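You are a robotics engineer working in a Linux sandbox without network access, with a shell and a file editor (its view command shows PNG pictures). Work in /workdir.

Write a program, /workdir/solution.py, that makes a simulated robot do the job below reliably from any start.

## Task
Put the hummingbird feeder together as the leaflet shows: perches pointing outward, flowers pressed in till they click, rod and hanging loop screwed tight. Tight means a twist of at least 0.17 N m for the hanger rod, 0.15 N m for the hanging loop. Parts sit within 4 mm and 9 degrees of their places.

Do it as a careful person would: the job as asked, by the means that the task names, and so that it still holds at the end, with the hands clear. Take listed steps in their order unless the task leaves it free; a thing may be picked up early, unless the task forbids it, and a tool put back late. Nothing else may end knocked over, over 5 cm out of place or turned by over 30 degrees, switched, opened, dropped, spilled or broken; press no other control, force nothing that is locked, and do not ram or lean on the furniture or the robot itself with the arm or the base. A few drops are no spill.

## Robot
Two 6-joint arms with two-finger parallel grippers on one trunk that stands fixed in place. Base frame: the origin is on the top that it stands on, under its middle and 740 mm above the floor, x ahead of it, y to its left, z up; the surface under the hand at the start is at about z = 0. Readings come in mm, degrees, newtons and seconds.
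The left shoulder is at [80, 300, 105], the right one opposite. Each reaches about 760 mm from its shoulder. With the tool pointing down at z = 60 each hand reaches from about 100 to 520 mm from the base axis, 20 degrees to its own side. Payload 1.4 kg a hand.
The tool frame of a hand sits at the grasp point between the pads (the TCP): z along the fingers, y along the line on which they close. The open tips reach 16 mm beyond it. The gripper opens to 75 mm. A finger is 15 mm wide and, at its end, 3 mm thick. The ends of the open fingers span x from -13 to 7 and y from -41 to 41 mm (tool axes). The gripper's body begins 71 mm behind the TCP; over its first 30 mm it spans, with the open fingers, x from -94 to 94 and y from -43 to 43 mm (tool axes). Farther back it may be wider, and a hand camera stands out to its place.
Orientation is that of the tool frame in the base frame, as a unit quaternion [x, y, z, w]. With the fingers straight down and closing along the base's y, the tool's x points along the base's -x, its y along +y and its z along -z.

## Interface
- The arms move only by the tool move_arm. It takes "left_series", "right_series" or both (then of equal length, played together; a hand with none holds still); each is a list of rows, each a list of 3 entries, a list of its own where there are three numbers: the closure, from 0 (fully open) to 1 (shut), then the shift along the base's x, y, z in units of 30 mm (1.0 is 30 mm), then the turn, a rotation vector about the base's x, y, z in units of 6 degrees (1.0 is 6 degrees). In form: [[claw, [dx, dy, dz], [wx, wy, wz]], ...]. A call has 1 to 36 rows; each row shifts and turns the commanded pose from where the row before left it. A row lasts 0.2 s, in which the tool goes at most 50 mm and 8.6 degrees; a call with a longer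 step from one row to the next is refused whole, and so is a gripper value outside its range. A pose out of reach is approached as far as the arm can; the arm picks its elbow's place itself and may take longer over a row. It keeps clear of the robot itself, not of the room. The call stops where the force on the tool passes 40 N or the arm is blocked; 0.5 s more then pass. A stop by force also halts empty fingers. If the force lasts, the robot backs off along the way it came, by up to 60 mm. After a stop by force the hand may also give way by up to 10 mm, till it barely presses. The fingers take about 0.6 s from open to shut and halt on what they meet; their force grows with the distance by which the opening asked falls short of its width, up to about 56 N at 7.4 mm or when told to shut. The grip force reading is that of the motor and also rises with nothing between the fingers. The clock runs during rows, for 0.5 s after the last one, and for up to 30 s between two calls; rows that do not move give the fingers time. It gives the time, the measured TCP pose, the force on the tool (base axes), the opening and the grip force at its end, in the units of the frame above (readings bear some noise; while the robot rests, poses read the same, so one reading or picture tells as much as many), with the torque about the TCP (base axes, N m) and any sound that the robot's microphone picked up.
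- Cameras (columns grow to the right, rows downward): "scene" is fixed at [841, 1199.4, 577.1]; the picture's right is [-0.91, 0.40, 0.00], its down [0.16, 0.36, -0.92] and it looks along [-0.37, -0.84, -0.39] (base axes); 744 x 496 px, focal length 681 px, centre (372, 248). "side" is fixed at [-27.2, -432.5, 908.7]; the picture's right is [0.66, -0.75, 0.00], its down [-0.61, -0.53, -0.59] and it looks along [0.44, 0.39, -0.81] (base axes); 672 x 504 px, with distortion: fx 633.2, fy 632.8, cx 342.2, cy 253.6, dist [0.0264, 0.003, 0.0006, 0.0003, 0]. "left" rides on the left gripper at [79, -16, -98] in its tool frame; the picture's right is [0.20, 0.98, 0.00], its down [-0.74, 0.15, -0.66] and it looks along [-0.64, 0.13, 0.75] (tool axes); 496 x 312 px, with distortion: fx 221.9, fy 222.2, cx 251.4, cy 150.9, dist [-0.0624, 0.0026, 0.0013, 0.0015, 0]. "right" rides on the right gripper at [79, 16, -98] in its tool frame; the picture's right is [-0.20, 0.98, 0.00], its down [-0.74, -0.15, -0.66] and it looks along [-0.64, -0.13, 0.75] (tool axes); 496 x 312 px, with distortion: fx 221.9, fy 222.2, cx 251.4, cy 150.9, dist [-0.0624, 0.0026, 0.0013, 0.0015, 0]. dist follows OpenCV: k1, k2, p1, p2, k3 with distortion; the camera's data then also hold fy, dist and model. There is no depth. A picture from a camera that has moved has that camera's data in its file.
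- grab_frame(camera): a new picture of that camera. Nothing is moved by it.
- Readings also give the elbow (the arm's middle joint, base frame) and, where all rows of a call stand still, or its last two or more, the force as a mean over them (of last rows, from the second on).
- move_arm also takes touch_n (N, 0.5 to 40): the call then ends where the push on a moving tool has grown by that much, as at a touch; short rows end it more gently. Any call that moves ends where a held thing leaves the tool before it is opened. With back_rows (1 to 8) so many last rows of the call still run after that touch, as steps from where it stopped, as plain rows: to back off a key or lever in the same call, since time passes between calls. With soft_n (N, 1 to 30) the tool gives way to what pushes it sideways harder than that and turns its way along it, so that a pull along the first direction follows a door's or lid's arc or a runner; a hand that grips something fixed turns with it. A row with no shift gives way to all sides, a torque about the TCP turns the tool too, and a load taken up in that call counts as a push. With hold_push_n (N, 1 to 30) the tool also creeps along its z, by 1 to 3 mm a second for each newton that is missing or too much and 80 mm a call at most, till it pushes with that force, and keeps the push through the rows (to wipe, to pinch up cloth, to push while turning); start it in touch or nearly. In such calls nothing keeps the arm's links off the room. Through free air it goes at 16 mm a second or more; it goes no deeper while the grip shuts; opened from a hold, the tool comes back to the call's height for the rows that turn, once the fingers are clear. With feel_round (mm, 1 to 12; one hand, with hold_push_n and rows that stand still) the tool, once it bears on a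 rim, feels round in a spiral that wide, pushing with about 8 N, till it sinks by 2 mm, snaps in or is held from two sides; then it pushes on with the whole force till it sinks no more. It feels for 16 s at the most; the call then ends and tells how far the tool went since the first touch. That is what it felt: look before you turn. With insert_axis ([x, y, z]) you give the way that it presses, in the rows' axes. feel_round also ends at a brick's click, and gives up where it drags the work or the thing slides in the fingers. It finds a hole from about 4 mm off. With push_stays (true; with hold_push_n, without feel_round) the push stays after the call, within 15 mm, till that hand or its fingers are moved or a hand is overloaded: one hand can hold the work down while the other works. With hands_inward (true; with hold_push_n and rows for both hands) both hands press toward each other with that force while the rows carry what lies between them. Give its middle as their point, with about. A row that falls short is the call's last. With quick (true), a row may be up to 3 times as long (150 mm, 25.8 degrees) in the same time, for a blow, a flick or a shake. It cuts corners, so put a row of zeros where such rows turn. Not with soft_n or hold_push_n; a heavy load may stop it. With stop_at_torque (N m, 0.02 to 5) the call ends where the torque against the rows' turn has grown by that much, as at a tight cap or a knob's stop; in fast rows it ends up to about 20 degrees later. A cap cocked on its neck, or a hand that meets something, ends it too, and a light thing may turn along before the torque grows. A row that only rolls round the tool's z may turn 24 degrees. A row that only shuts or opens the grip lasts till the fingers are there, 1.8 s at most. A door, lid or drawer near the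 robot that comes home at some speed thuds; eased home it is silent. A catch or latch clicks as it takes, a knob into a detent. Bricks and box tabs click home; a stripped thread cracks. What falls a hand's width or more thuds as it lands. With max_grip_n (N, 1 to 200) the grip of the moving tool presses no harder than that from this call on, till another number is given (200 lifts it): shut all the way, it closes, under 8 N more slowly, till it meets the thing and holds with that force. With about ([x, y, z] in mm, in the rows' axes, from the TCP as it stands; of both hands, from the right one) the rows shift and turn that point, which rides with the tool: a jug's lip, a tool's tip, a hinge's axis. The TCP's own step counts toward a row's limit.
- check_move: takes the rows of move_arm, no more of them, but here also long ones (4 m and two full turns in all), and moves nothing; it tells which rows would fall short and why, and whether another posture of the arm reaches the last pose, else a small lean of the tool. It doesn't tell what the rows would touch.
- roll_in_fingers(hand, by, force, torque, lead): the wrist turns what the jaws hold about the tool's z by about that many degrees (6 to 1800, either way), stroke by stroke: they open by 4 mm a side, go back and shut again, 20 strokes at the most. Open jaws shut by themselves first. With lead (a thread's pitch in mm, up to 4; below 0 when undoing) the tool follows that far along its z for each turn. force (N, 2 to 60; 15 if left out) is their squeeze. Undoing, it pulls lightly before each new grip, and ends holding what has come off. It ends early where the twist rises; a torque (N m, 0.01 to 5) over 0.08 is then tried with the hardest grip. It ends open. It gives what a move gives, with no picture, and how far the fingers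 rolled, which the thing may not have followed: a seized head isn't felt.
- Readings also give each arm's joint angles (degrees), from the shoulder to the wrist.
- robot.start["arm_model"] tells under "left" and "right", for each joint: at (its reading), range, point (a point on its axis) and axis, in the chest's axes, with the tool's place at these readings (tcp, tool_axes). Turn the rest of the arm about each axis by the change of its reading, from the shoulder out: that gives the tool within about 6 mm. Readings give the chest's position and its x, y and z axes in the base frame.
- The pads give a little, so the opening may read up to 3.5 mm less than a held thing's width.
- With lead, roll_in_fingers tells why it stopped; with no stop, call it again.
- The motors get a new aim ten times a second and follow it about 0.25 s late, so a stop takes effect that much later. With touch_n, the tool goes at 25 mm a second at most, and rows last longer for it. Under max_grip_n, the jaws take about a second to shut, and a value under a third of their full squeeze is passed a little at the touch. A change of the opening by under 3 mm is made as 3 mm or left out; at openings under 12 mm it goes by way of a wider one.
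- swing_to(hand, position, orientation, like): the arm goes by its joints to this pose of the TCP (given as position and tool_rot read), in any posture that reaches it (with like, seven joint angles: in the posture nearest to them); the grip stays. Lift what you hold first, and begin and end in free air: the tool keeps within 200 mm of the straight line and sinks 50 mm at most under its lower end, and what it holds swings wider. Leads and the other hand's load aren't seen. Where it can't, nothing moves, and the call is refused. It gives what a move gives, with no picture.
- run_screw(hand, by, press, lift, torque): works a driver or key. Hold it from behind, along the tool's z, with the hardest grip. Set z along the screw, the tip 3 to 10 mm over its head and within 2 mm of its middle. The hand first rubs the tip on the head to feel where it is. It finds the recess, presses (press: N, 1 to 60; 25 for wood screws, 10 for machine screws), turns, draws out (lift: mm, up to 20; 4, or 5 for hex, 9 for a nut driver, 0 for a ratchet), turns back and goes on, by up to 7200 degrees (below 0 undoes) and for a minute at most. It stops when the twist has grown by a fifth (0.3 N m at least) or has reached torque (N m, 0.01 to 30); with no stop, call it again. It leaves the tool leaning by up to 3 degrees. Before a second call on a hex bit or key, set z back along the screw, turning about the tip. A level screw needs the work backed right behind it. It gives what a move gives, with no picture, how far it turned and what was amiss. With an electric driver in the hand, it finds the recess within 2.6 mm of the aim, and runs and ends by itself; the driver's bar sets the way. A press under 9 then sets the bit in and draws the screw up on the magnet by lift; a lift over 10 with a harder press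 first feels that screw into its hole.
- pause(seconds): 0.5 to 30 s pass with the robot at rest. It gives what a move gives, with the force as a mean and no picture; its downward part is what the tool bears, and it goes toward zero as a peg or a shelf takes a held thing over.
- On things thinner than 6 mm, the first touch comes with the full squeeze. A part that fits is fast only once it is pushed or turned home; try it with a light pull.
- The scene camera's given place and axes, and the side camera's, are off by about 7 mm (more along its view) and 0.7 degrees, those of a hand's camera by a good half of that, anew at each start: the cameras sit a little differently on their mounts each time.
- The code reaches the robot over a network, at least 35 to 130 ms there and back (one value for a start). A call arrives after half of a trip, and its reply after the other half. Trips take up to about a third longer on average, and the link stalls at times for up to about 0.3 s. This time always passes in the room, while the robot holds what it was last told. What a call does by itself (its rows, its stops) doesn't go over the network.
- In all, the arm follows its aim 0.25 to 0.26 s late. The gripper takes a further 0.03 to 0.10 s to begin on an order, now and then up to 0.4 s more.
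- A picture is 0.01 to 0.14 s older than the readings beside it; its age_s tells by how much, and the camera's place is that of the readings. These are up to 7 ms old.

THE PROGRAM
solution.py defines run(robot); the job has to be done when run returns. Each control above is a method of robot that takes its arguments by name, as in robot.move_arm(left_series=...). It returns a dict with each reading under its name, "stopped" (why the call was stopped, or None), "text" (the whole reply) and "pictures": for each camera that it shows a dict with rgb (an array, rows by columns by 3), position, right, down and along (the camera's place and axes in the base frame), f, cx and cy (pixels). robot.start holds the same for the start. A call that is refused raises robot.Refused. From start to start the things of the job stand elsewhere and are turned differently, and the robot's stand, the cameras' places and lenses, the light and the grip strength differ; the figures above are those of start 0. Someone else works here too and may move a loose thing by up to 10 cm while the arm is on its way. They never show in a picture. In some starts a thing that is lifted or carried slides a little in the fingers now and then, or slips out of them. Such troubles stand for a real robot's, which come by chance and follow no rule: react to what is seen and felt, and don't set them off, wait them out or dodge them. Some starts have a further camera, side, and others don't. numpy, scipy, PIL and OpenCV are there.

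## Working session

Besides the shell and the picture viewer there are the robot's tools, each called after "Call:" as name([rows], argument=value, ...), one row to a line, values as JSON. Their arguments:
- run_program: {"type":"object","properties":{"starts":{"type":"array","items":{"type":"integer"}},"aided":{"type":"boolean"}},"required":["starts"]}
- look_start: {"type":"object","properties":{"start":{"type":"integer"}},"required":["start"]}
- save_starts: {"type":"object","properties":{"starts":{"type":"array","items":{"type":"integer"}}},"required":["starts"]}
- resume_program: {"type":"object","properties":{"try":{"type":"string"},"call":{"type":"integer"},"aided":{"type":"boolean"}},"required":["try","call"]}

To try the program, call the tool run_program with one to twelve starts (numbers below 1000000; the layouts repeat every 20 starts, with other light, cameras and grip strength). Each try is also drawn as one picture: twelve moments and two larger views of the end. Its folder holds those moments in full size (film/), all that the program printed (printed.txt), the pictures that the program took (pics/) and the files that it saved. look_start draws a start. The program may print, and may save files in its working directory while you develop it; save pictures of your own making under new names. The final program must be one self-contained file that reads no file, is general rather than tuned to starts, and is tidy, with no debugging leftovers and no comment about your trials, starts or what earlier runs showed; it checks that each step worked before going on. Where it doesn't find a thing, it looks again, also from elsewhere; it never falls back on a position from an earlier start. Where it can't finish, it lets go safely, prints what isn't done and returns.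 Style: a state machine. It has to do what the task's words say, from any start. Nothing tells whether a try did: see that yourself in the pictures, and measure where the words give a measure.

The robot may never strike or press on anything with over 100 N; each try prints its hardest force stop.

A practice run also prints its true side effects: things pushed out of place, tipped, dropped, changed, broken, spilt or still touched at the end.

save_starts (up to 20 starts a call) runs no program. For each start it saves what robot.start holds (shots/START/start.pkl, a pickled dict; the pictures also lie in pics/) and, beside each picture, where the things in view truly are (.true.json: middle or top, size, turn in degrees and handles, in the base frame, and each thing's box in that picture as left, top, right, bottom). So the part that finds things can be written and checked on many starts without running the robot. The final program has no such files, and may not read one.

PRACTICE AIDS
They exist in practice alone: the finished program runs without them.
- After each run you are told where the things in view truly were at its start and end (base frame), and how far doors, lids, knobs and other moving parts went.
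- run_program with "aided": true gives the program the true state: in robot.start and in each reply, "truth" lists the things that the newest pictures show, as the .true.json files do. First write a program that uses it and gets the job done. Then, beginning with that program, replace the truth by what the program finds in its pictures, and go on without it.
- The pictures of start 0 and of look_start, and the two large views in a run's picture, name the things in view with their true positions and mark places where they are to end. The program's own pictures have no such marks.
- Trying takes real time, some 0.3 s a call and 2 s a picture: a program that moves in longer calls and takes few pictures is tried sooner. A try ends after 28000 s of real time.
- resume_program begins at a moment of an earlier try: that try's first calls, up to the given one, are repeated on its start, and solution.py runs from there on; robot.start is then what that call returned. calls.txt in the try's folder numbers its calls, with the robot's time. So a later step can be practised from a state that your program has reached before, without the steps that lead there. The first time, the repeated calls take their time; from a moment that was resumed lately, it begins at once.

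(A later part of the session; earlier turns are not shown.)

```bash
cd /workdir && cat src/p80*
```

```text
# ---------------------------------------------------------------- choosing how to hold and where to put
def jaws_at(depth):
    """The tool's pose in the frame of the spot that its pads hold, so deep beyond the TCP."""
    return shift(1 + 0.4 * (9 - depth), 0, -depth)


class Grip:
    """All ways to hold a part at one spot across some directions about an axis, as tool poses in the part's frame.

    The hand leans from that axis by an angle between two leans; a positive one lifts its camera."""

    def __init__(self, kind, spot, across, width, depth=9.0, squeeze=25, leans=(-180, 180), price=0.0, axis=UP):
        self.spot, self.width, self.squeeze, self.price = spot, width, squeeze, price
        self.axis, self.flat = axis, len(across) <= 4
        pitches = spins(1, np.arange(leans[0], leans[1] + 0.1, 7.5) * DEG)
        tools = np.vstack([pose(align(UP, axis) @ rz(a * DEG) @ DOWNWARD, spot) @ pitches @ jaws_at(depth) for a in across])
        balls = carry(tools, hand_balls(0, width + 5))
        self.tools = tools[(distance_to(kind.solids, balls[..., :3].reshape(-1, 3)).reshape(len(tools), -1) - balls[..., 3]).min(1) > 0.5]

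    def squared(self, tool, hold):
        """A hold as the pads enforce it: the part is square to them and midway between them."""
        across = tool[:3, 1] if self.flat else np.cross(np.cross(self.axis, hold[1, :3]), self.axis)
        spot = apply(hold, self.spot)
        return shift(y=-spot[1]) @ turned(hold, align(hold[:3, :3] @ across, Y_AXIS), spot)

    def play(self, T, closing):
        """How far a held part at pose T may be off: it can slide along the pads and swing round the line on which they close."""
        axis = T[:3, :3] @ self.axis
        return spread((2.5, 0.6, 2.5), (0.7, 8, 0.7) if self.flat else (3, 8, 1.5), np.c_[axis, closing, np.cross(axis, closing)])


ALL_ROUND = range(0, 360, 15)
FIRM_GRIPS = {BASIN: [Grip(BASIN, (0, 0, 42), (0, 90, 180, 270), 14, squeeze=45, leans=(-30, 30))],
              PERCH: [Grip(PERCH, (0, 0, 24), (0, 180), 13.3, squeeze=30), Grip(PERCH, (14.2, 0, 25.9), (90, 270), 41.4, 7, price=2)],
              COVER: [Grip(COVER, (0, 0, 14), ALL_ROUND, 33.5, squeeze=45, leans=(-45, 45))],
              FLOWER: [Grip(FLOWER, (0, 0, 16.6), ALL_ROUND, 30, 11.5, 50, leans=(-22.5, 60))],
              ROD: [Grip(ROD, (0, 0, 89), ALL_ROUND, 5.5, 7, 40, leans=(-37.5, 37.5)), Grip(ROD, (0, 0, 8), ALL_ROUND, 24.2, squeeze=50, price=2)],
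              MOAT: [Grip(MOAT, (0, 0, 11), ALL_ROUND, 49.4, squeeze=45)],
              LOOP: [Grip(LOOP, (0, 0, 7), ALL_ROUND, 19.7, squeeze=40)]}
# Grips that do for laying a part down elsewhere, but not for putting it in.
LOOSE_GRIPS = {PERCH: [Grip(PERCH, (32, y, 25.9), range(0, 360, 30), 5.7, price=4, axis=Y_AXIS * np.sign(y)) for y in (-14, 14)],
               FLOWER: [Grip(FLOWER, (0, 0, 16.6), ALL_ROUND, 30, 11.5, 50), Grip(FLOWER, (0, 0, 6), ALL_ROUND, 8, 11, price=1)],
               MOAT: [Grip(MOAT, (0, 23.2, 13), (0, 180), 3, leans=(-30, 30), price=6)],
               LOOP: [Grip(LOOP, (0, 0, 32.4), ALL_ROUND, 32.4, 11, 40, price=4, axis=Y_AXIS)]
               + [Grip(LOOP, (0, 0, 32.4) + ry(a * DEG) @ (0, 0, 13.65), (a, a + 180), 5.1, 11, 40, price=5, axis=Y_AXIS) for a in (-90, -45, 45, 90)]}
LIFT, SLACK = 35.0, 12.0   # how high a thing is lifted straight up; how much wider than it the jaws open
BASIN_WEIGHT = 11.0


def reach_cost(arm, tools, width, rise):
    """How awkward it is for an arm to come straight down to each of some tool poses, and to see there; infinite where it can't."""
    cost, balls = np.full(tools.shape[:-2], np.inf), hand_balls(arm.side, width)
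    fair = tools[..., 2, 2] < -0.15
    fair[fair] = np.concatenate([(some[:, :3] @ balls[:, :3].T - balls[:, 3]).min(1) + some[:, 3] > 0.3
                                 for some in np.array_split(tools[..., 2, :][fair], fair.sum() // 2000 + 1)])
    tools = tools[fair]
    room = np.minimum(arm.room(arm.reach(tools)), arm.room(arm.reach(shift(z=rise) @ tools)))
    lean, sight = np.arccos(-tools[:, 2, 2].clip(-1, 1)), tools[:, 2, :3] @ unit(arm.mount[:3, 3])
    awkward = 4 * np.exp(-np.maximum(room, 0) / 8) + (lean / (40 * DEG)) ** 2 + (np.maximum(0.55 - sight, 0) / 0.25) ** 2
    cost[fair] = np.where(room > 3, awkward, np.inf)
    return cost


def crowding(world, arm, tools, width, rise, skip=()):
    """How near an arm comes to things on the way down to each of some tool poses, as a cost."""
    if not len(tools):
        return np.zeros(0)
    room = [world.clearance(arm, arm.reach(shift(z=z) @ tools), hand_balls(arm.side, width), skip, False, 12) for z in (0, 4, 12, 22, rise)]
    return np.where(np.min(room, 0) > 0.3, 5 * np.exp(-np.maximum(np.min(room[1:], 0), 0) / 2.5), np.inf)


def fits(opening, width):
    """Whether the opening of shut fingers suits a width; the pads give a little."""
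    return max(width - 5, width / 2) < opening < width + 3.5


def taking_costs(world, arm, thing, grip, tools, below=np.inf):
    """The cost of taking a thing with each of some tool poses in its frame; those above a limit are left infinite."""
    costs = reach_cost(arm, thing.T @ tools, grip.width + SLACK, LIFT) + grip.price
    costs[costs >= below] = np.inf
    costs[costs < below] += crowding(world, arm, thing.T @ tools[costs < below], grip.width + SLACK, LIFT)
    return costs


def cheapest_end(world, arm, thing, tools, prices, grip, rise):
    """The least cost of setting a thing down with the tool at one of some poses, each with its price, and that pose's index."""
    cost = reach_cost(arm, tools, grip.width + 8, rise) + prices
    order, best = np.argsort(cost)[:min(900, int(np.isfinite(cost).sum()))], (np.inf, None)
    for first in range(0, len(order), 100):
        batch = order[first:first + 100]
        if cost[batch[0]] > best[0] - 0.5:
            break
        total = cost[batch] + crowding(world, arm, tools[batch], grip.width + 8, rise, [thing])
        best = min(best, (total.min(), batch[total.argmin()]), key=lambda pair: pair[0])
    return best


class Move:
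    """An arm takes a thing with its tool at a pose in the thing's frame, and brings it to a goal."""

    def __init__(self, cost=np.inf, arm=None, thing=None, grip=None, tool=None, goal=None):
        self.cost, self.arm, self.thing, self.grip, self.tool, self.goal = cost, arm, thing, grip, tool, goal
        self.mounts = False   # whether the goal is the part's seat


def handiest(moves):
    return min(moves, key=lambda move: move.cost, default=Move())


def plan_move(world, thing, goals, prices=None, rise=LIFT, firm=True):
    """The handiest move of a thing to one of some goals, each with its price."""
    best, prices = Move(), np.zeros(len(goals)) if prices is None else prices
    order = np.argsort(prices)
    for arm, grip in itertools.product(world.arms, FIRM_GRIPS[thing.kind] + ([] if firm else LOOSE_GRIPS.get(thing.kind, []))):
        taking = taking_costs(world, arm, thing, grip, grip.tools, best.cost)
        tools, taking = grip.tools[taking < best.cost], taking[taking < best.cost]
        for some in np.array_split(order, len(goals) * len(tools) // 60000 + 1):
            if len(tools) and len(some) and prices[some[0]] + taking.min() < best.cost - 0.5:
                cost, k = cheapest_end(world, arm, thing, (goals[some, None] @ tools).reshape(-1, 4, 4), (prices[some, None] + taking).ravel(), grip, rise)
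                if cost < best.cost:
                    best = Move(cost, arm, thing, grip, tools[k % len(tools)], goals[some[k // len(tools)]])
    return best


def basin_sites(world, basin, own):
    """Poses for the basin that both arms reach well and that leave room all round, with their prices."""
    grid = np.array(list(itertools.product(np.arange(190, 440, 10), np.arange(-150, 151, 10))), float)
    sites = np.vstack([basin.T[None]] + [[pose(rz(heading(basin.T[:3, 0]) + turn * DEG), (x, y, 0)) for x, y in grid] for turn in range(-45, 45, 15)])
    perch = [(x, y, 0) for x, y in ((82, 10), (82, -10), (98, 18), (98, -18), (120, 0), (120, 22), (120, -22))]
    points = np.vstack([circle(r, 0, r // 3) for r in (12, 32, 52, 72)] + [apply(T, perch) for T in QUARTERS])
    points = points @ sites[:, :3, :3].transpose(0, 2, 1) + sites[:, None, :3, 3]
    room = sample(world.room(on_table(10), own).astype(np.float32), ((points[..., :2] - TABLE[0, 0]) / SPACING)[..., ::-1]).min(1)
    prices = np.where(room > 6, 8 * np.exp(-np.maximum(room, 0) / 12), np.inf) + np.linalg.norm(sites[:, :2, 3] - basin.T[:2, 3], axis=1) / 400
    prices += (np.maximum(260 - sites[:, 0, 3], 0) / 40) ** 2
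    for arm in world.arms:
        prices += (np.maximum(np.linalg.norm(sites[:, :2, 3] - arm.foot, axis=1) - 370, 0) / 35) ** 2
    prices[1:] += 1.5
    best = np.argsort(prices)[:30]
    return sites[best], prices[best]


def free_spots(world, thing):
    """Clear places on the table, not far from a thing: some that are handy for either arm, and one for both."""
    room = world.room(on_table(8), [thing]) - thing.kind.size
    clear = (room > 8) * (np.abs(TABLE[..., 1]) < 380) * (TABLE[..., 0] > 140) * (TABLE[..., 0] < 540)
    price = 6 * np.exp(-np.maximum(room, 0) / 25) + np.linalg.norm(TABLE - thing.centre[:2], axis=-1) / 250
    left, right = (((np.linalg.norm(TABLE - arm.foot, axis=-1) - 300) / 110) ** 2 for arm in world.arms)
    cells = [cell for far, count in ((left, 2), (right, 2), (2 * np.maximum(left, right), 1))
             for cell in peaks(clear / (1 + price + far), 90, 0, count)]
    return np.array([TABLE[cell] for cell in cells]).reshape(-1, 2)


def laid(kind, turns, spots, height):
    """Poses of a part that is turned in some ways, with its lowest point at a height over some spots."""
    poses = turns.copy()
    poses[..., :2, 3] = -(poses[..., :2, :3] @ kind.centre)
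    poses[..., 2, 3] = height - (poses[..., 2, :3] @ kind.mesh.V.T).min(-1)
    return np.array([shift(*spot) @ poses for spot in spots])


def lying(ups):
    """Turns about the vertical of a part that has each of some of its directions pointing up."""
    return (spins(2, np.arange(0, 360, 30) * DEG) @ np.array([pose(align(up, UP)) for up in ups])[:, None]).reshape(-1, 4, 4)


def onward_costs(world, thing, poses, goals, rise):
    """For poses in which a part might lie, the cost of the handiest move from there to a goal."""
    shape, poses = poses.shape[:-2], poses.reshape(-1, 4, 4)
    best = np.full(len(poses), np.inf)
    for arm, grip in itertools.product(world.arms, FIRM_GRIPS[thing.kind]):
        ends = goals[:, None] @ grip.tools
        cost = reach_cost(arm, ends, grip.width + 8, rise)
        ends, cost = ends[cost.argmin(0), np.arange(len(grip.tools))], cost.min(0) + grip.price
        cost[cost < np.inf] += crowding(world, arm, ends[cost < np.inf], grip.width + 8, rise, [thing])
        cost = cost + reach_cost(arm, poses[:, None] @ grip.tools, grip.width + SLACK, LIFT)
        takes, cost = poses @ grip.tools[cost.argmin(1)], cost.min(1)
        cost[cost < np.inf] += crowding(world, arm, takes[cost < np.inf], grip.width + SLACK, LIFT, [thing])
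        best = np.minimum(best, cost)
    return best.reshape(shape)


def handy_layouts(world, thing, goals, rise):
    """Ways to lay a part down so that it settles where one move takes it to a goal, with their prices."""
    kind, spots = thing.kind, free_spots(world, thing)
    rests = lying(kind.ups(kind.rests[:kind.handy]))
    tips = np.array([(0, 0, 0)] + [tip for share in (0.5, 1) for tip in circle(share * kind.steady * DEG, 0, 6)])
    poses = laid(kind, np.array([pose(rotation(tip)) @ rests for tip in tips]), spots, 1.5)
    settled = laid(kind, spins(2, np.array([-10, 10]) * DEG)[:, None] @ rests, spots, 0)
    prices = onward_costs(world, thing, settled, goals, rise).sum(1, keepdims=True) + 2.5 * np.linalg.norm(tips, axis=1)[:, None] / (kind.steady * DEG)
    return poses[prices < np.inf], prices[prices < np.inf]


def turned_layouts(world, thing):
    """Ways to lay a part down, priced by how handy the rest is that it will settle into, and by how far it has to tip for that."""
    kind, now = thing.kind, thing.T[2, :3]
    rests = kind.ups(kind.rests)
    ups = np.vstack([now, rests, spread_directions(300)])
    between = np.arccos(np.clip(ups @ ups[:len(rests) + 1].T, -1, 1)) / DEG
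    tipping, unhandy = between[:, 1:], np.arccos(np.clip(rests @ kind.ups(kind.rests[:1]).T, -1, 1)).min(1) / DEG
    settles = (tipping - 20 * (tipping[0] < 20)).argmin(1)
    prices = 20 + unhandy[settles] / 4 + tipping[np.arange(len(ups)), settles] / 6
    useful = (prices <= prices[0]) & (between[:, 0] < 110)
    poses = laid(kind, lying(ups[useful]), free_spots(world, thing), 1.5)
    return poses.reshape(-1, 4, 4), np.tile(np.repeat(prices[useful], 12), len(poses))


def or_dropped(poses, prices):
    """Adds the same poses a little higher up, for when the fingers reach below the part."""
    return np.vstack([poses, shift(z=7) @ poses]), np.r_[prices, prices + 1.5]


class Stroke:
    """Tool poses, 5 degrees apart and clockwise, through which an arm can turn a thing that stands on the feeder's axis."""

    def __init__(self, arm, headings, tool):
        self.arm, self.first, self.last, self.tool = arm, headings[0], headings[0] - 5 * DEG * (len(headings) - 1), tool

    def at(self, spot, headings):
        return shift(*spot) @ spins(2, np.atleast_1d(headings)) @ self.tool

    def start(self, facing):
        """Where to take hold of a flat thing that has this heading: in line with it, or as near as may be."""
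        return self.first if facing is None else min(self.last + (facing - self.last - 0.3) % np.pi + 0.3, self.first)

    def now(self):
        """The heading at which the hand stands."""
        middle = (self.first + self.last) / 2
        return middle + wrap(heading((self.arm.pose @ inv(self.tool))[:3, 0]) - middle)

    def room(self, facing):
        """How far the hand can turn a thing that it takes in line."""
        room = self.first - self.last if facing is None else (facing - self.last) % np.pi
        return room if room <= self.first - self.last else 0.0


def plan_strokes(world, spot, thread):
    strokes, headings = [], np.arange(180, -180, -5) * DEG
    for arm, lean in itertools.product(world.arms, thread.leans):
        tool = pose(ry(lean * DEG) @ DOWNWARD) @ jaws_at(thread.depth)
        tools = shift(*spot) @ spins(2, headings) @ tool
        fair = np.min([arm.room(arm.reach(shift(z=z) @ tools)) for z in (4, -7)], 0) > 4
        if fair.any():
            fair[fair] = world.clearance(arm, arm.reach(tools[fair]), hand_balls(arm.side, thread.opening), other=False, far=12) > 1
            for first in np.flatnonzero(fair & ~np.roll(fair, 1)):
                strokes.append(Stroke(arm, np.roll(headings, -first)[:np.roll(fair, -first).argmin()], tool))
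    return strokes
```

```bash
cd /workdir && sed -n 1,330p src/p90*
```

```text
# ---------------------------------------------------------------- the job
WANTED = [(COVER, 1), (FLOWER, 4), (MOAT, 1), (ROD, 1), (LOOP, 1), (PERCH, 4)]   # the plainest colours first
WHOLE_TABLE = on_table(10, TABLE[10::10, 10::10]).reshape(-1, 3)
PATIENCE, MOST_STATES = 12, 900   # setbacks in a row without a part gained; states in all
TIGHT, IDLE_TWIST = 0.22, 0.06    # N m that a thread has to bear; what the motors' friction adds to the reading


class Job:
    """The state machine: each state does one step, checks it and returns the next state."""

    def __init__(self, robot):
        self.robot = robot
        self.arms = [Arm(robot, name) for name in SIDES]
        self.world = World(self.arms)
        self.world.things = [Thing(kind, np.eye(4)) for kind in (UNSEEN_PARTS, UNSEEN_ROD, UNSEEN_LEAFLET)]
        self.feeder = self.move = self.seat = self.stroke = None
        self.views, self.leads = [], []   # views that still show how things lie; spots worth a closer look
        self.taps = []                    # by how much the part seemed too high whenever it met the rim of its socket
        self.missed = None                # where a part was last given up for lost
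        self.calibrated = self.sited = self.astray = self.watched = self.home = self.inspected = False
        self.rounds = self.searches = self.setbacks = self.tries = self.turned = self.stalls = 0

    def run(self):
        state = self.begin
        for _ in range(MOST_STATES):
            try:
                state = state()
            except (Trouble, self.robot.Refused) as trouble:
                print(f"{state.__name__}: {trouble}")
                self.setbacks += 1
                state = self.recover
            if state is None or self.setbacks > PATIENCE:
                break
        self.stand_down()

    @property
    def step(self):
        return self.feeder.steps_left()[0]

    def decide(self):
        if self.feeder is None:
            return self.find_basin
        if not self.calibrated:
            return self.calibrate_arms
        if self.astray:
            return self.find_feeder_again
        if any(arm.load for arm in self.arms):
            return self.line_up if self.move.mounts else self.lay_down
        if any(len(self.world.all(kind)) < count for kind, count in WANTED):
            return self.search
        if not self.sited:
            return self.choose_site
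        if not self.feeder.steps_left():
            return None if self.inspected else self.inspect
        if self.feeder.slack(self.step):
            return self.take_thread if self.step.thread else self.press_flower
        return self.choose_part

    # ------------------------------------------------------------ looking
    def look_from(self, arm, postures):
        self.world.park(self.world.other(arm))
        views = []
        for q in postures:
            self.world.go(arm, q)
            views.append(self.world.look(arm))
        return views

    def survey(self, spots, count):
        """Views down on some spots of the table, by each arm that is near enough."""
        self.rounds += 1
        views = []
        for arm in self.arms:
            near = spots[np.linalg.norm(spots[:, :2] - arm.foot, axis=1) < 660]
            if len(near):
                self.world.park(self.world.other(arm))
                views += self.look_from(arm, lookouts(self.world, arm, near, count, self.rounds))
        return views

    def close_looks(self, point, count, arm=None, near=190, far=270):
        """Views of a point from different sides."""
        self.rounds += 1
        arm = arm or min(self.arms, key=lambda arm: norm(point[:2] - arm.foot) + 1000 * bool(arm.load))
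        self.world.park(self.world.other(arm))
        Q = vantages(self.world, arm, point, near, far, seed=self.rounds)
        Q = Q if len(Q) > 10 else vantages(self.world, arm, point, near, far + 200, 3000, seed=self.rounds)
        return self.look_from(arm, handy(arm, Q, point, count) if len(Q) else [])

    def begin(self):
        for arm in self.arms:
            arm.resync()
            arm.grip(WIDEST)
        return self.decide

    def find_basin(self):
        self.views += self.survey(WHOLE_TABLE, 6)
        for arm in self.arms:
            own = [view for view in self.views if view.arm is arm]
            arm.white = np.median([view.own_white() for view in own], 0) if own else None
            for view in own:
                view.balance(arm.white)
        T = find_basin(self.views, BASIN.mesh)
        if T is None:
            raise Trouble("the basin is not in sight")
        self.feeder = Feeder(self.world, self.world.add(BASIN, T, []))
        return self.decide

    def calibrate_arms(self):
        """Looks at the basin from all round and learns from that where hands and cameras truly are."""
        basin = self.feeder.basin
        self.rounds += 1
        for arm in reversed(self.arms):
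            self.world.park(self.world.other(arm))
            Q = vantages(self.world, arm, basin.centre, 200, 340, 2000, 30, seed=self.rounds)
            self.views += self.look_from(arm, varied(Q, arm.q, 8) if len(Q) else [])
        fingers = {arm: fit_fingers(arm, self.views) for arm in self.arms}
        for _ in range(2):
            seen = [(view, sight_basin(view, BASIN.mesh, basin.T)) for view in self.views]
            sightings = [Sighting(view, basin, found) for view, found in seen if found.score > 0.55 and found.seen > 150]
            if min(sum(s.arm is arm for s in sightings) for arm in self.arms) < 5 or np.median(calibrate(self.arms, sightings, fingers)) > 4:
                self.world.drop(BASIN)
                self.feeder, self.views = None, []
                raise Trouble("the views of the basin do not agree")
            for view in self.views:
                self.world.frame(view)
        self.calibrated = True
        self.world.explain(self.views)
        return self.take_stock

    def take_stock(self):
        """Finds in the views what has not been found yet."""
        world, self.leads = self.world, []
        for kind, probes, turns in FURNISHINGS:
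            if not world.all(kind):
                score, T = find_furnishing(self.views, kind, probes, turns)
                if score > 0.2:
                    views = best_views(self.views, apply(T, kind.centre * (1, 1, 0.3)), 8)
                    world.add(kind, fit(views, kind.mesh, T, spread((6, 6, 0.01), (0.01, 0.01, 3))).T, self.views)
        for kind, count in WANTED:
            doubtful = find_parts(world, self.views, kind, count - len(world.all(kind)), np.interp(self.searches, (1, 5), (0.66, 0.5)))
            self.leads += doubtful[:count - len(world.all(kind))]
        for unseen, found in ((UNSEEN_LEAFLET, world.all(LEAFLET)), (UNSEEN_ROD, world.all(ROD)), (UNSEEN_PARTS, self.decide() != self.search)):
            if found:
                world.drop(unseen)
        return self.decide

    def search(self):
        """Looks again for missing parts: closely where they may be, and now and then over the whole table."""
        self.searches += 1
        self.setbacks += self.searches > 3
        if self.leads and self.searches % 3:
            views = [view for spot in self.leads for view in self.close_looks(np.r_[spot[:2], 10], 3)]
        else:
            views = self.survey(WHOLE_TABLE, 6)
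        self.world.explain(views, (BASIN, COVER) if self.sited else ())
        self.views = (self.views + views)[-40:]
        return self.take_stock

    def lose(self, thing, spot):
        """Forgets a part that is not where it was taken to be, so that it is looked for round a spot."""
        self.views, self.leads, self.searches = [], [spot], 0
        if thing is self.feeder.basin:
            self.astray = True
        else:
            self.world.things.remove(thing)

    def find_feeder_again(self):
        feeder, middle = self.feeder, self.feeder.basin.centre
        self.searches += 1
        views = self.close_looks(middle, 3, None, 300, 380) if self.searches % 3 else self.survey(WHOLE_TABLE, 4)
        T = find_basin(views, feeder.mesh(), heading(feeder.T[:3, 0]))
        if T is None:
            raise Trouble("the feeder is not in sight")
        feeder.move_to(T)
        self.astray = not feeder.sight(best_views(views, feeder.basin.centre, 3))
        self.sited &= norm(feeder.basin.centre - middle) < 20 or len(feeder.parts(ROD)) > 0
        return self.decide

    # ------------------------------------------------------------ choosing
    def layouts(self, thing):
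        """Ways to put a thing down, as poses and prices; the better sort first."""
        if thing is self.feeder.basin:
            yield basin_sites(self.world, thing, self.feeder.parts())
            return
        if thing.kind is self.step.kind:
            yield or_dropped(*handy_layouts(self.world, thing, self.feeder.goals(self.step), self.step.rise))
        yield or_dropped(*turned_layouts(self.world, thing))

    def plan_laying(self, thing):
        moves = (plan_move(self.world, thing, *layouts, firm=False) for layouts in self.layouts(thing))
        return next((move for move in moves if move.cost < np.inf), Move())

    def choose_site(self):
        """The feeder is built where both hands reach all of it."""
        self.move = self.plan_laying(self.feeder.basin)
        self.sited = self.move.cost == np.inf or gap(self.move.goal, self.feeder.T)[0] < 1
        return self.decide if self.sited else self.approach

    def choose_part(self):
        """Takes the handiest part for the step; if none can go straight on, one is laid better, or what is in its way."""
        world, step = self.world, self.step
        loose = self.feeder.loose(step.kind)
        self.move = handiest(plan_move(world, thing, self.feeder.goals(step), rise=step.rise) for thing in loose)
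        self.move.mounts, self.watched, self.tries, self.taps = self.move.cost < np.inf, False, 0, []
        if not self.move.mounts:
            self.move = handiest(map(self.plan_laying, loose))
        if self.move.cost == np.inf:
            near = [thing for kind, _ in WANTED for thing in self.feeder.loose(kind)
                    if any(0 < norm(thing.centre - part.centre) < kind.size + 60 for part in loose)]
            self.move = handiest(map(self.plan_laying, near))
        if self.move.cost == np.inf:
            self.lose(loose[0], loose[0].centre)
            raise Trouble(f"there is no way to take the {step.kind.name}")
        return self.approach

    # ------------------------------------------------------------ taking
    def sight_part(self, thing, views):
        """Corrects the pose of a thing that lies on the table; gives it up for lost if it is not there."""
        if thing is self.feeder.basin:
            there = self.feeder.sight(views)
        else:
            found = refit(views, thing, self.world.meshes_near(thing.centre, thing.kind.size + 20, [thing]))
            found_again = self.missed is not None and norm(self.missed - thing.centre) < 6
            there = found.score > (0.3 if found_again else 0.62)
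            thing.T = settled(thing.kind, found.T) if there and found.score > 0.5 else thing.T
        if not there:
            self.missed = thing.centre
            self.lose(thing, thing.centre)
            raise Trouble(f"the {thing.kind.name} is not as it was seen")

    def approach(self):
        world, move = self.world, self.move
        arm, thing, before = move.arm, move.thing, move.thing.T
        Q = arm.reach(np.array([moved(thing.T @ move.tool, height * UP) for height in (65, 50, LIFT)]))
        q = Q[np.argmax(arm.room(Q) > 2)]
        wide = world.clearance(arm, q[None], hand_balls(arm.side, WIDEST), other=False)[0] > 10
        world.park(world.other(arm))
        arm.grip(WIDEST if wide else move.grip.width + SLACK)
        self.views = self.look_from(arm, [q])
        self.sight_part(thing, self.views)
        same = (np.array(gap(before @ move.tool, thing.T @ move.tool)) < (15, 25)).all()
        return self.grasp if same and taking_costs(world, arm, thing, move.grip, move.tool[None])[0] < np.inf else self.decide

    def grasp(self):
        world, move = self.world, self.move
        arm, thing, grip = move.arm, move.thing, move.grip
        arm.grip(grip.width + SLACK)
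        arm.line(moved(thing.T @ move.tool, 20 * UP))
        self.sight_part(thing, [world.look(arm)] + self.views)
        self.views, self.missed, T = [], None, thing.T @ move.tool
        tip = apply(inv(move.tool), grip.spot)
        arm.line(T, 4)
        if apply(arm.pose, tip)[2] > apply(T, tip)[2] + 1.2:
            arm.nod(tip, apply(T, tip)[2])
        arm.grip(0, grip.squeeze)
        if not fits(arm.width, grip.width):
            raise Trouble(f"the fingers did not close on the {thing.kind.name} as they should")
        arm.load, arm.hold = thing, grip.squared(move.tool, inv(arm.pose) @ thing.T)
        arm.line(moved(T, LIFT * UP), 5, push=np.r_[0, 0, BASIN_WEIGHT * (thing.kind is BASIN), 0, 0, 0])
        self.sight_load(arm, world.look(arm))
        return self.decide

    def sight_load(self, arm, view):
        """Checks that a hand still holds its load, and measures how."""
        if not fits(arm.width, self.move.grip.width):
            raise Trouble(f"the {arm.load.kind.name} has slipped in the fingers")
        found = fit_held(view, self.move, self.world.meshes_near(arm.pose[:3, 3], 80, [arm.load]))
        if found.score > 0.5:
            hold = inv(arm.pose) @ found.T
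            arm.hold = blend(arm.hold, hold, 0.55 if (np.array(gap(hold, arm.hold)) < (1.5, 3)).all() else 1)
        return found.score > 0.5

    # ------------------------------------------------------------ putting down
    def let_go(self, arm, width, rise):
        """Opens the fingers as wide as there is room for, and takes them away without brushing anything."""
        arm.load = None
        if arm.push.any():
            arm.press(0)
        openings = np.minimum(width + np.array([24, 16, 8]), WIDEST)
        costs, paths = zip(*(self.world.way_out(arm, opening, rise) for opening in openings))
        k = int(np.argmin(np.array(costs) + (0, 0.05, 0.1)))
        arm.grip(openings[k])
        arm.follow(paths[k])

    def lay_down(self):
        world, move = self.world, self.move
        arm, thing = move.arm, move.thing
        for goals, prices in self.layouts(thing):
            k = cheapest_end(world, arm, thing, goals @ inv(arm.hold), prices, move.grip, LIFT)[1]
            if k is not None:
                break
        else:
            raise Trouble(f"there is no place for the {thing.kind.name}")
        self.sight_load(arm, self.look_from(arm, [moved(goals[k], LIFT * UP) @ inv(arm.hold)])[0])
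        arm.line(goals[k] @ inv(arm.hold), 4, free=False)
        lowest = apply(arm.hold, thing.kind.mesh.V[apply(arm.pose @ arm.hold, thing.kind.mesh.V)[:, 2].argmin()])
        arm.nod(lowest, apply(goals[k], thing.kind.mesh.V)[:, 2].min() - 1.5)
        thing.T = arm.pose @ arm.hold
        self.let_go(arm, move.grip.width, LIFT)
        if thing is self.feeder.basin:
            self.feeder.move_to(levelled(thing.T))
            self.sited, self.astray = True, not self.feeder.sight(self.close_looks(thing.centre, 2, arm))
        else:
            self.setbacks += 1
            self.lose(thing, thing.centre)
        return self.decide

    # ------------------------------------------------------------ putting together
    def goal(self, above=0.0):
        return moved(self.feeder.parts(self.step.carrier)[0].T @ self.seat, above * UP)

    def height(self, arm):
        """How far the part in a hand is above its seat."""
        return (arm.pose @ arm.hold - self.goal())[2, 3]

    def measure(self, arm, doubt):
        """One picture tells both how the part is held and where its socket is, so the arm's own errors drop out."""
        view = self.world.look(arm)
        load = arm.load.kind.mesh.at(arm.pose @ arm.hold)
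        if not self.feeder.sight([view], load, doubt):
            self.lose(self.feeder.basin, self.feeder.basin.centre)
            raise Trouble("the feeder is not where it was")
        if self.step.carrier is COVER:
            self.feeder.sight_cover([view], load)
        if not self.sight_load(arm, view):
            self.move.mounts = False
            raise Trouble(f"the {arm.load.kind.name} is not seen well in the fingers")
        if self.watched:
            self.cross_check(arm, view)

    def cross_check(self, arm, own):
```

```bash
cd /workdir && sed -n 331,620p src/p90*
```

```text
        """The other hand's camera looks across the holding hand's line of sight, and corrects where the socket is."""
        feeder, view = self.feeder, self.world.look(self.world.other(arm))
        T, mesh, gripper = arm.pose @ arm.hold, arm.load.kind.mesh, gripper_mesh(arm.width).at(arm.pose)
        whole = fit([view], feeder.mesh(), feeder.T, spread((5, 5, 3), (0.5, 0.5, 2)), mesh.at(T) + gripper, 16, levelled(feeder.T), most=400)
        others = feeder.mesh().at(whole.T) + gripper
        part = fit([view], mesh, best_shift(view, mesh, T, 8, others), spread(3, 3), others, 4, T, np.zeros(3))
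        if min(whole.score, part.score) > 0.5:
            miss = (feeder.T @ inv(whole.T) @ part.T - T)[:3, 3]
            mine, theirs = vagueness(own, T[:3, 3]), vagueness(view, T[:3, 3]) + np.linalg.inv(part.info)[:3, :3]
            feeder.move_to(moved(feeder.T, -mine @ np.linalg.solve(mine + theirs, miss)))

    def post_watcher(self, arm):
        self.rounds += 1
        q = watching_posture(self.world, self.world.other(arm), self.rounds)
        if q is not None:
            self.world.go(self.world.other(arm), q)
            self.watched, self.taps = True, []

    def line_up(self):
        step, arm = self.step, self.move.arm
        tools = self.feeder.goals(step) @ inv(arm.hold)
        prices = np.array([gap(T, arm.pose)[1] / 200 for T in tools])
        k = cheapest_end(self.world, arm, arm.load, shift(z=2) @ tools, prices, self.move.grip, step.rise)[1]
        self.tries += 1
        if k is None or self.tries > 5:
            self.move.mounts = False
            return self.lay_down
        self.seat = self.feeder.seats(step)[k]
        if not self.watched or gap(tools[k], arm.pose)[1] > 10:
            self.world.park(self.world.other(arm))
            self.watched = False
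        self.world.go(arm, moved(tools[k], step.rise * UP))
        self.measure(arm, 4)
        if gap(tools[k], self.goal() @ inv(arm.hold))[1] > 6:
            return self.line_up
        if not self.watched and (self.taps or step.kind in (MOAT, LOOP)):
            self.post_watcher(arm)
            self.measure(arm, 2)
        return self.enter

    def aim_off(self, arm):
        """How far beside the socket to aim. A picture leaves distances in doubt, and the height of a tap on the rim tells them."""
        sight = unit(apply(arm.pose, arm.hold[:3, 3]) - apply(arm.pose, arm.mount[:3, 3]))
        error = np.clip(sum(self.taps) / (len(self.taps) + 0.2) / sight[2], -3, 3) * sight * (1, 1, 0) * (not self.watched)
        k = max(len(self.taps) - 1, 0)
        return error + rz(heading(sight)) @ (0.8 * np.cos(2.4 * k), 0.4 * np.sin(2.4 * k), 0) * k ** 0.5

    def enter(self):
        """Sets the part's end into the mouth of its socket."""
        step, arm = self.step, self.move.arm
        off = self.aim_off(arm)
        for _ in range(3):
            arm.hover(moved(self.goal(step.touch), off) @ inv(arm.hold), arm.hold[:3, 3], step.lead + 4)
            self.measure(arm, 1.5)
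            if norm(arm.miss(arm.hold[:3, 3], self.goal(step.touch)[:3, 3] + off)) < 0.9:
                break
        arm.heard = ""
        arm.nod(arm.hold[:3, 3], self.goal(step.touch - 7)[2, 3])
        if -3.5 < self.height(arm) - step.touch < -1.5:
            arm.stir(5, 6)
        if self.height(arm) - step.touch < -3.5:
            return self.push_home
        self.measure(arm, 1.5)
        self.taps.append(self.height(arm) - step.touch)
        arm.line(moved(arm.pose, (step.lead + 10) * UP), 4)
        return self.enter if len(self.taps) % (4 if self.watched else 2) else self.line_up

    def push_home(self):
        step, arm = self.step, self.move.arm
        arm.line(moved(arm.pose, -self.height(arm) * UP), 2.5, free=False)
        arm.press(3)
        for force in (9, 16) if step.kind is FLOWER else ():
            if "snap" not in arm.heard:
                arm.press(force, 4)
        for radius in (4, 7):
            if self.height(arm) > min(0.4 * step.touch, 5.5) and "snap" not in arm.heard:
                arm.stir(radius, 8)
        if step.kind is LOOP:
            self.measure(arm, 1.5)
        aside = norm((arm.pose @ arm.hold - self.goal())[:2, 3])
        if "snap" not in arm.heard and not (-2.5 < self.height(arm) < min(0.55 * step.touch, 6.5) and aside < 6.5):
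            raise Trouble(f"the {step.kind.name} did not go home")
        thing, carrier = arm.load, self.feeder.parts(step.carrier)[0]
        self.feeder.attach(thing, carrier.place @ self.seat)
        self.let_go(arm, self.move.grip.width, step.rise)
        thing.tight, self.tries = step.kind is FLOWER and "snap" in arm.heard, 0
        return self.check_part

    def press_flower(self):
        """Presses a flower that has not clicked yet with the tips of the shut fingers."""
        arm, flower = self.move.arm, self.feeder.slack(self.step)[0]
        tool = flower.T @ inv(arm.hold)
        self.world.go(arm, moved(tool, 25 * UP))
        self.feeder.sight([self.world.look(arm)], doubt=2)
        arm.grip(0, 10)
        top = apply(flower.T, (0, 0, 22))
        arm.hover(moved(tool, top - apply(tool, FINGERTIP)), FINGERTIP, 5, 0.8)
        arm.nod(FINGERTIP, top[2] - 3)
        self.tries += 1
        for force in (10, 16, 22, 28, 33):
            if "snap" not in arm.heard:
                arm.press(force, 4)
        arm.press(0)
        arm.line(moved(arm.pose, 30 * UP), 5)
        arm.grip(self.move.grip.width + SLACK)
        if "snap" not in arm.heard:
            print("a flower does not click, however hard it is pressed")
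        flower.tight = "snap" in arm.heard or self.tries > 2
        return self.decide

    def misplaced(self, thing, views):
        """Whether some views show that a mounted part does not sit in its place."""
        found = fit(views, thing.kind.mesh, thing.T, spread(2, 5), self.feeder.mesh([thing]).at(self.feeder.T))
        tilt = gap(found.T, thing.T)[1] if thing.kind is PERCH else angle_between(found.T[:3, 2], UP) / DEG
        return found.score < 0.55 or norm(apply(found.T, thing.kind.centre) - thing.centre) > 3.5 or tilt > 8

    def confirm(self, thing, arm=None):
        """Looks closely at a mounted part that seemed amiss; if it is, it counts as loose again."""
        views = self.close_looks(thing.centre, 3, arm)
        if not self.feeder.sight(views) or self.misplaced(thing, views):
            self.lose(thing, thing.centre)
            raise Trouble(f"the {thing.kind.name} does not sit in its place")

    def check_part(self):
        arm, thing = self.move.arm, self.move.thing
        views = [self.world.look(arm)]
        if not self.feeder.sight(views) or self.misplaced(thing, views):
            self.confirm(thing, arm)
        print(f"{thing.kind.name} {len(self.feeder.parts(thing.kind))} is on")
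        self.setbacks = self.turned = self.stalls = 0
        return self.decide

    # ------------------------------------------------------------ screwing
    def hub(self):
        return apply(self.feeder.T, (0, 0, self.step.thread.height))

    def facing(self):
        """The heading of the part that is being screwed on, if it is a flat one."""
        return heading(self.feeder.parts(LOOP)[0].T[:3, 0]) if self.step.kind is LOOP else None

    def take_thread(self):
        """Brings an open hand round the part, where it has a long stroke before it."""
        world, thread, facing = self.world, self.step.thread, self.facing()
        strokes = plan_strokes(world, self.hub(), thread)
        if not strokes:
            raise Trouble(f"no hand can turn the {self.step.kind.name}")
        self.stroke = max(strokes, key=lambda stroke: min(stroke.room(facing if self.home else None), 170 * DEG)
                          + stroke.tool[2, 2] * -0.8 + 0.2 * (stroke.arm is self.move.arm))
        arm, start = self.stroke.arm, self.stroke.start(facing)
        world.park(world.other(arm))
        arm.grip(thread.opening)
        if not self.feeder.sight(self.look_from(arm, [self.stroke.at(self.hub(), start)[0] @ shift(z=-35)])):
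            self.lose(self.feeder.basin, self.feeder.basin.centre)
            raise Trouble("the feeder is not where it was")
        arm.line(self.stroke.at(self.hub(), start)[0], 5)
        return self.tighten if self.home else self.screw

    def swing(self, to, down=0.0, step=7.5, **how):
        """Leads the hand round the feeder's axis to a heading."""
        stroke = self.stroke
        headings = np.linspace(stroke.now(), to, int(abs(to - stroke.now()) / (step * DEG)) + 2)[1:]
        stroke.arm.follow(stroke.arm.reach(stroke.at(self.hub() - down * UP, headings)), **how)

    def twist(self, to, limit, **how):
        """Turns the part in the fingers; tells whether its torque reached a limit."""
        try:
            self.swing(to, free=False, stop_at_torque=limit, **how)
        except Trouble as trouble:
            if "torque" not in str(trouble):
                raise
            return True
        return False

    def grip_thread(self, squeeze):
        self.stroke.arm.grip(0, squeeze)
        if self.stroke.arm.width < self.step.thread.width - 3.5:
            raise Trouble(f"the fingers missed the {self.step.kind.name}")

    def note_turn(self, facing):
        """Books where the part that is being screwed on has got to."""
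        step = self.step
        sunk = step.thread.travel if self.home else min(self.turned, step.thread.travel)
        self.feeder.attach(self.feeder.parts(step.kind)[0], pose(rz(facing - heading(self.feeder.T[:3, 0])), step.seats[0][:3, 3] - sunk * UP))

    def screw(self):
        """One stroke. A stall shows that the thread is home if it comes when it is due, or again and again."""
        kind, thread, stroke, arm = self.step.kind, self.step.thread, self.stroke, self.stroke.arm
        self.grip_thread(thread.squeeze)
        start = stroke.now()
        stalled = arm.width > thread.width + 4 or self.twist(stroke.last, 0.12, down=0.4)
        self.turned, self.stalls = self.turned + (start - stroke.now()) / (2 * np.pi), (self.stalls + 1) * stalled
        self.home = stalled and (self.turned > thread.turns or self.stalls > 2)
        self.note_turn(stroke.now())
        if self.turned > 2 * thread.travel + 4:
            raise Trouble(f"the {kind.name} does not come home")
        arm.grip(thread.opening)
        if not self.home:
            self.swing(stroke.start(self.facing()))
        view = self.world.look(arm)
        self.feeder.sight([view], doubt=1.5)
        if self.home and kind is LOOP:
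            loop = self.feeder.parts(LOOP)[0]
            fits = [fit([view], LOOP.mesh, loop.T @ pose(rz(turn * DEG)), spread(1, (1, 1, 15)), reach=4) for turn in (0, 20, 40)]
            self.note_turn(heading(max(fits, key=lambda found: found.score).T[:3, 0]))
            if stroke.room(self.facing()) < 45 * DEG:
                self.back_off(arm)
                return self.take_thread
        return self.tighten if self.home else self.screw

    def tighten(self):
        """Presses the feeder down so that it stays, and draws the thread up till the twist stops the hand or the pads slip."""
        thread, stroke, arm = self.step.thread, self.stroke, self.stroke.arm
        thing, start = self.feeder.parts(self.step.kind)[0], min(stroke.start(self.facing()), stroke.first - 6 * DEG)
        self.swing(start + 6 * DEG, still=0)
        self.swing(start)
        self.grip_thread(200)
        arm.press(thread.press)
        stopped = self.twist(max(start - thread.draw * DEG, stroke.last), thread.twist, step=2, still=0)
        twist = thread.twist if stopped else arm.felt[5] - IDLE_TWIST
        arm.press(0)
        self.home = twist > 0.1
        self.note_turn(stroke.now())
        arm.grip(thread.opening)
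        self.back_off(arm)
        if twist < TIGHT:
            raise Trouble(f"the {thing.kind.name} is not tight yet")
        print(f"{thing.kind.name} is tight, at about {twist:.2f} N m")
        thing.tight, self.home, self.setbacks = True, False, 0
        return self.decide

    def inspect(self):
        """A last look at the small parts, which a hand might have brushed out of their places."""
        views = self.close_looks(apply(self.feeder.T, (0, 0, 50)), 3, None, 280, 360)
        self.feeder.sight(views)
        for thing in self.feeder.parts(PERCH) + self.feeder.parts(FLOWER):
            if self.misplaced(thing, views):
                self.confirm(thing)
        self.inspected = True
        return self.decide

    # ------------------------------------------------------------ when something has gone wrong
    def back_off(self, arm):
        """Takes a hand away from whatever it is close to."""
        if self.world.clearance(arm, arm.q[None], arm.balls(), other=False)[0] < 12:
            arm.follow(self.world.way_out(arm, arm.width, 50)[1])

    def recover(self):
        self.watched = False
        for arm in self.arms:
            arm.press(-arm.push[2] if arm.load is not None and arm.load.kind is BASIN else 0)
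            if arm.load and arm.width < self.move.grip.width / 2:
                thing, arm.load = arm.load, None
                self.lose(thing, arm.pose[:3, 3])
                arm.press(0)
            if not arm.load and arm.closure == 1:
                arm.grip(min(arm.width + SLACK, WIDEST))
            self.back_off(arm)
            arm.resync()
        return self.decide

    def stand_down(self):
        """Lets go safely, takes the hands clear and tells what is not done."""
        for action in [self.lay_down] * any(arm.load for arm in self.arms) + [self.recover] * bool(self.setbacks) + [
                lambda arm=arm: self.world.park(arm) for arm in self.arms]:
            try:
                action()
            except (Trouble, self.robot.Refused) as trouble:
                print(f"standing down: {trouble}")
        left = self.feeder.steps_left() if self.feeder else STEPS
        print("not done: " + ", ".join(step.kind.name for step in left) if left else "the feeder is together")


def run(robot):
    Job(robot).run()
```

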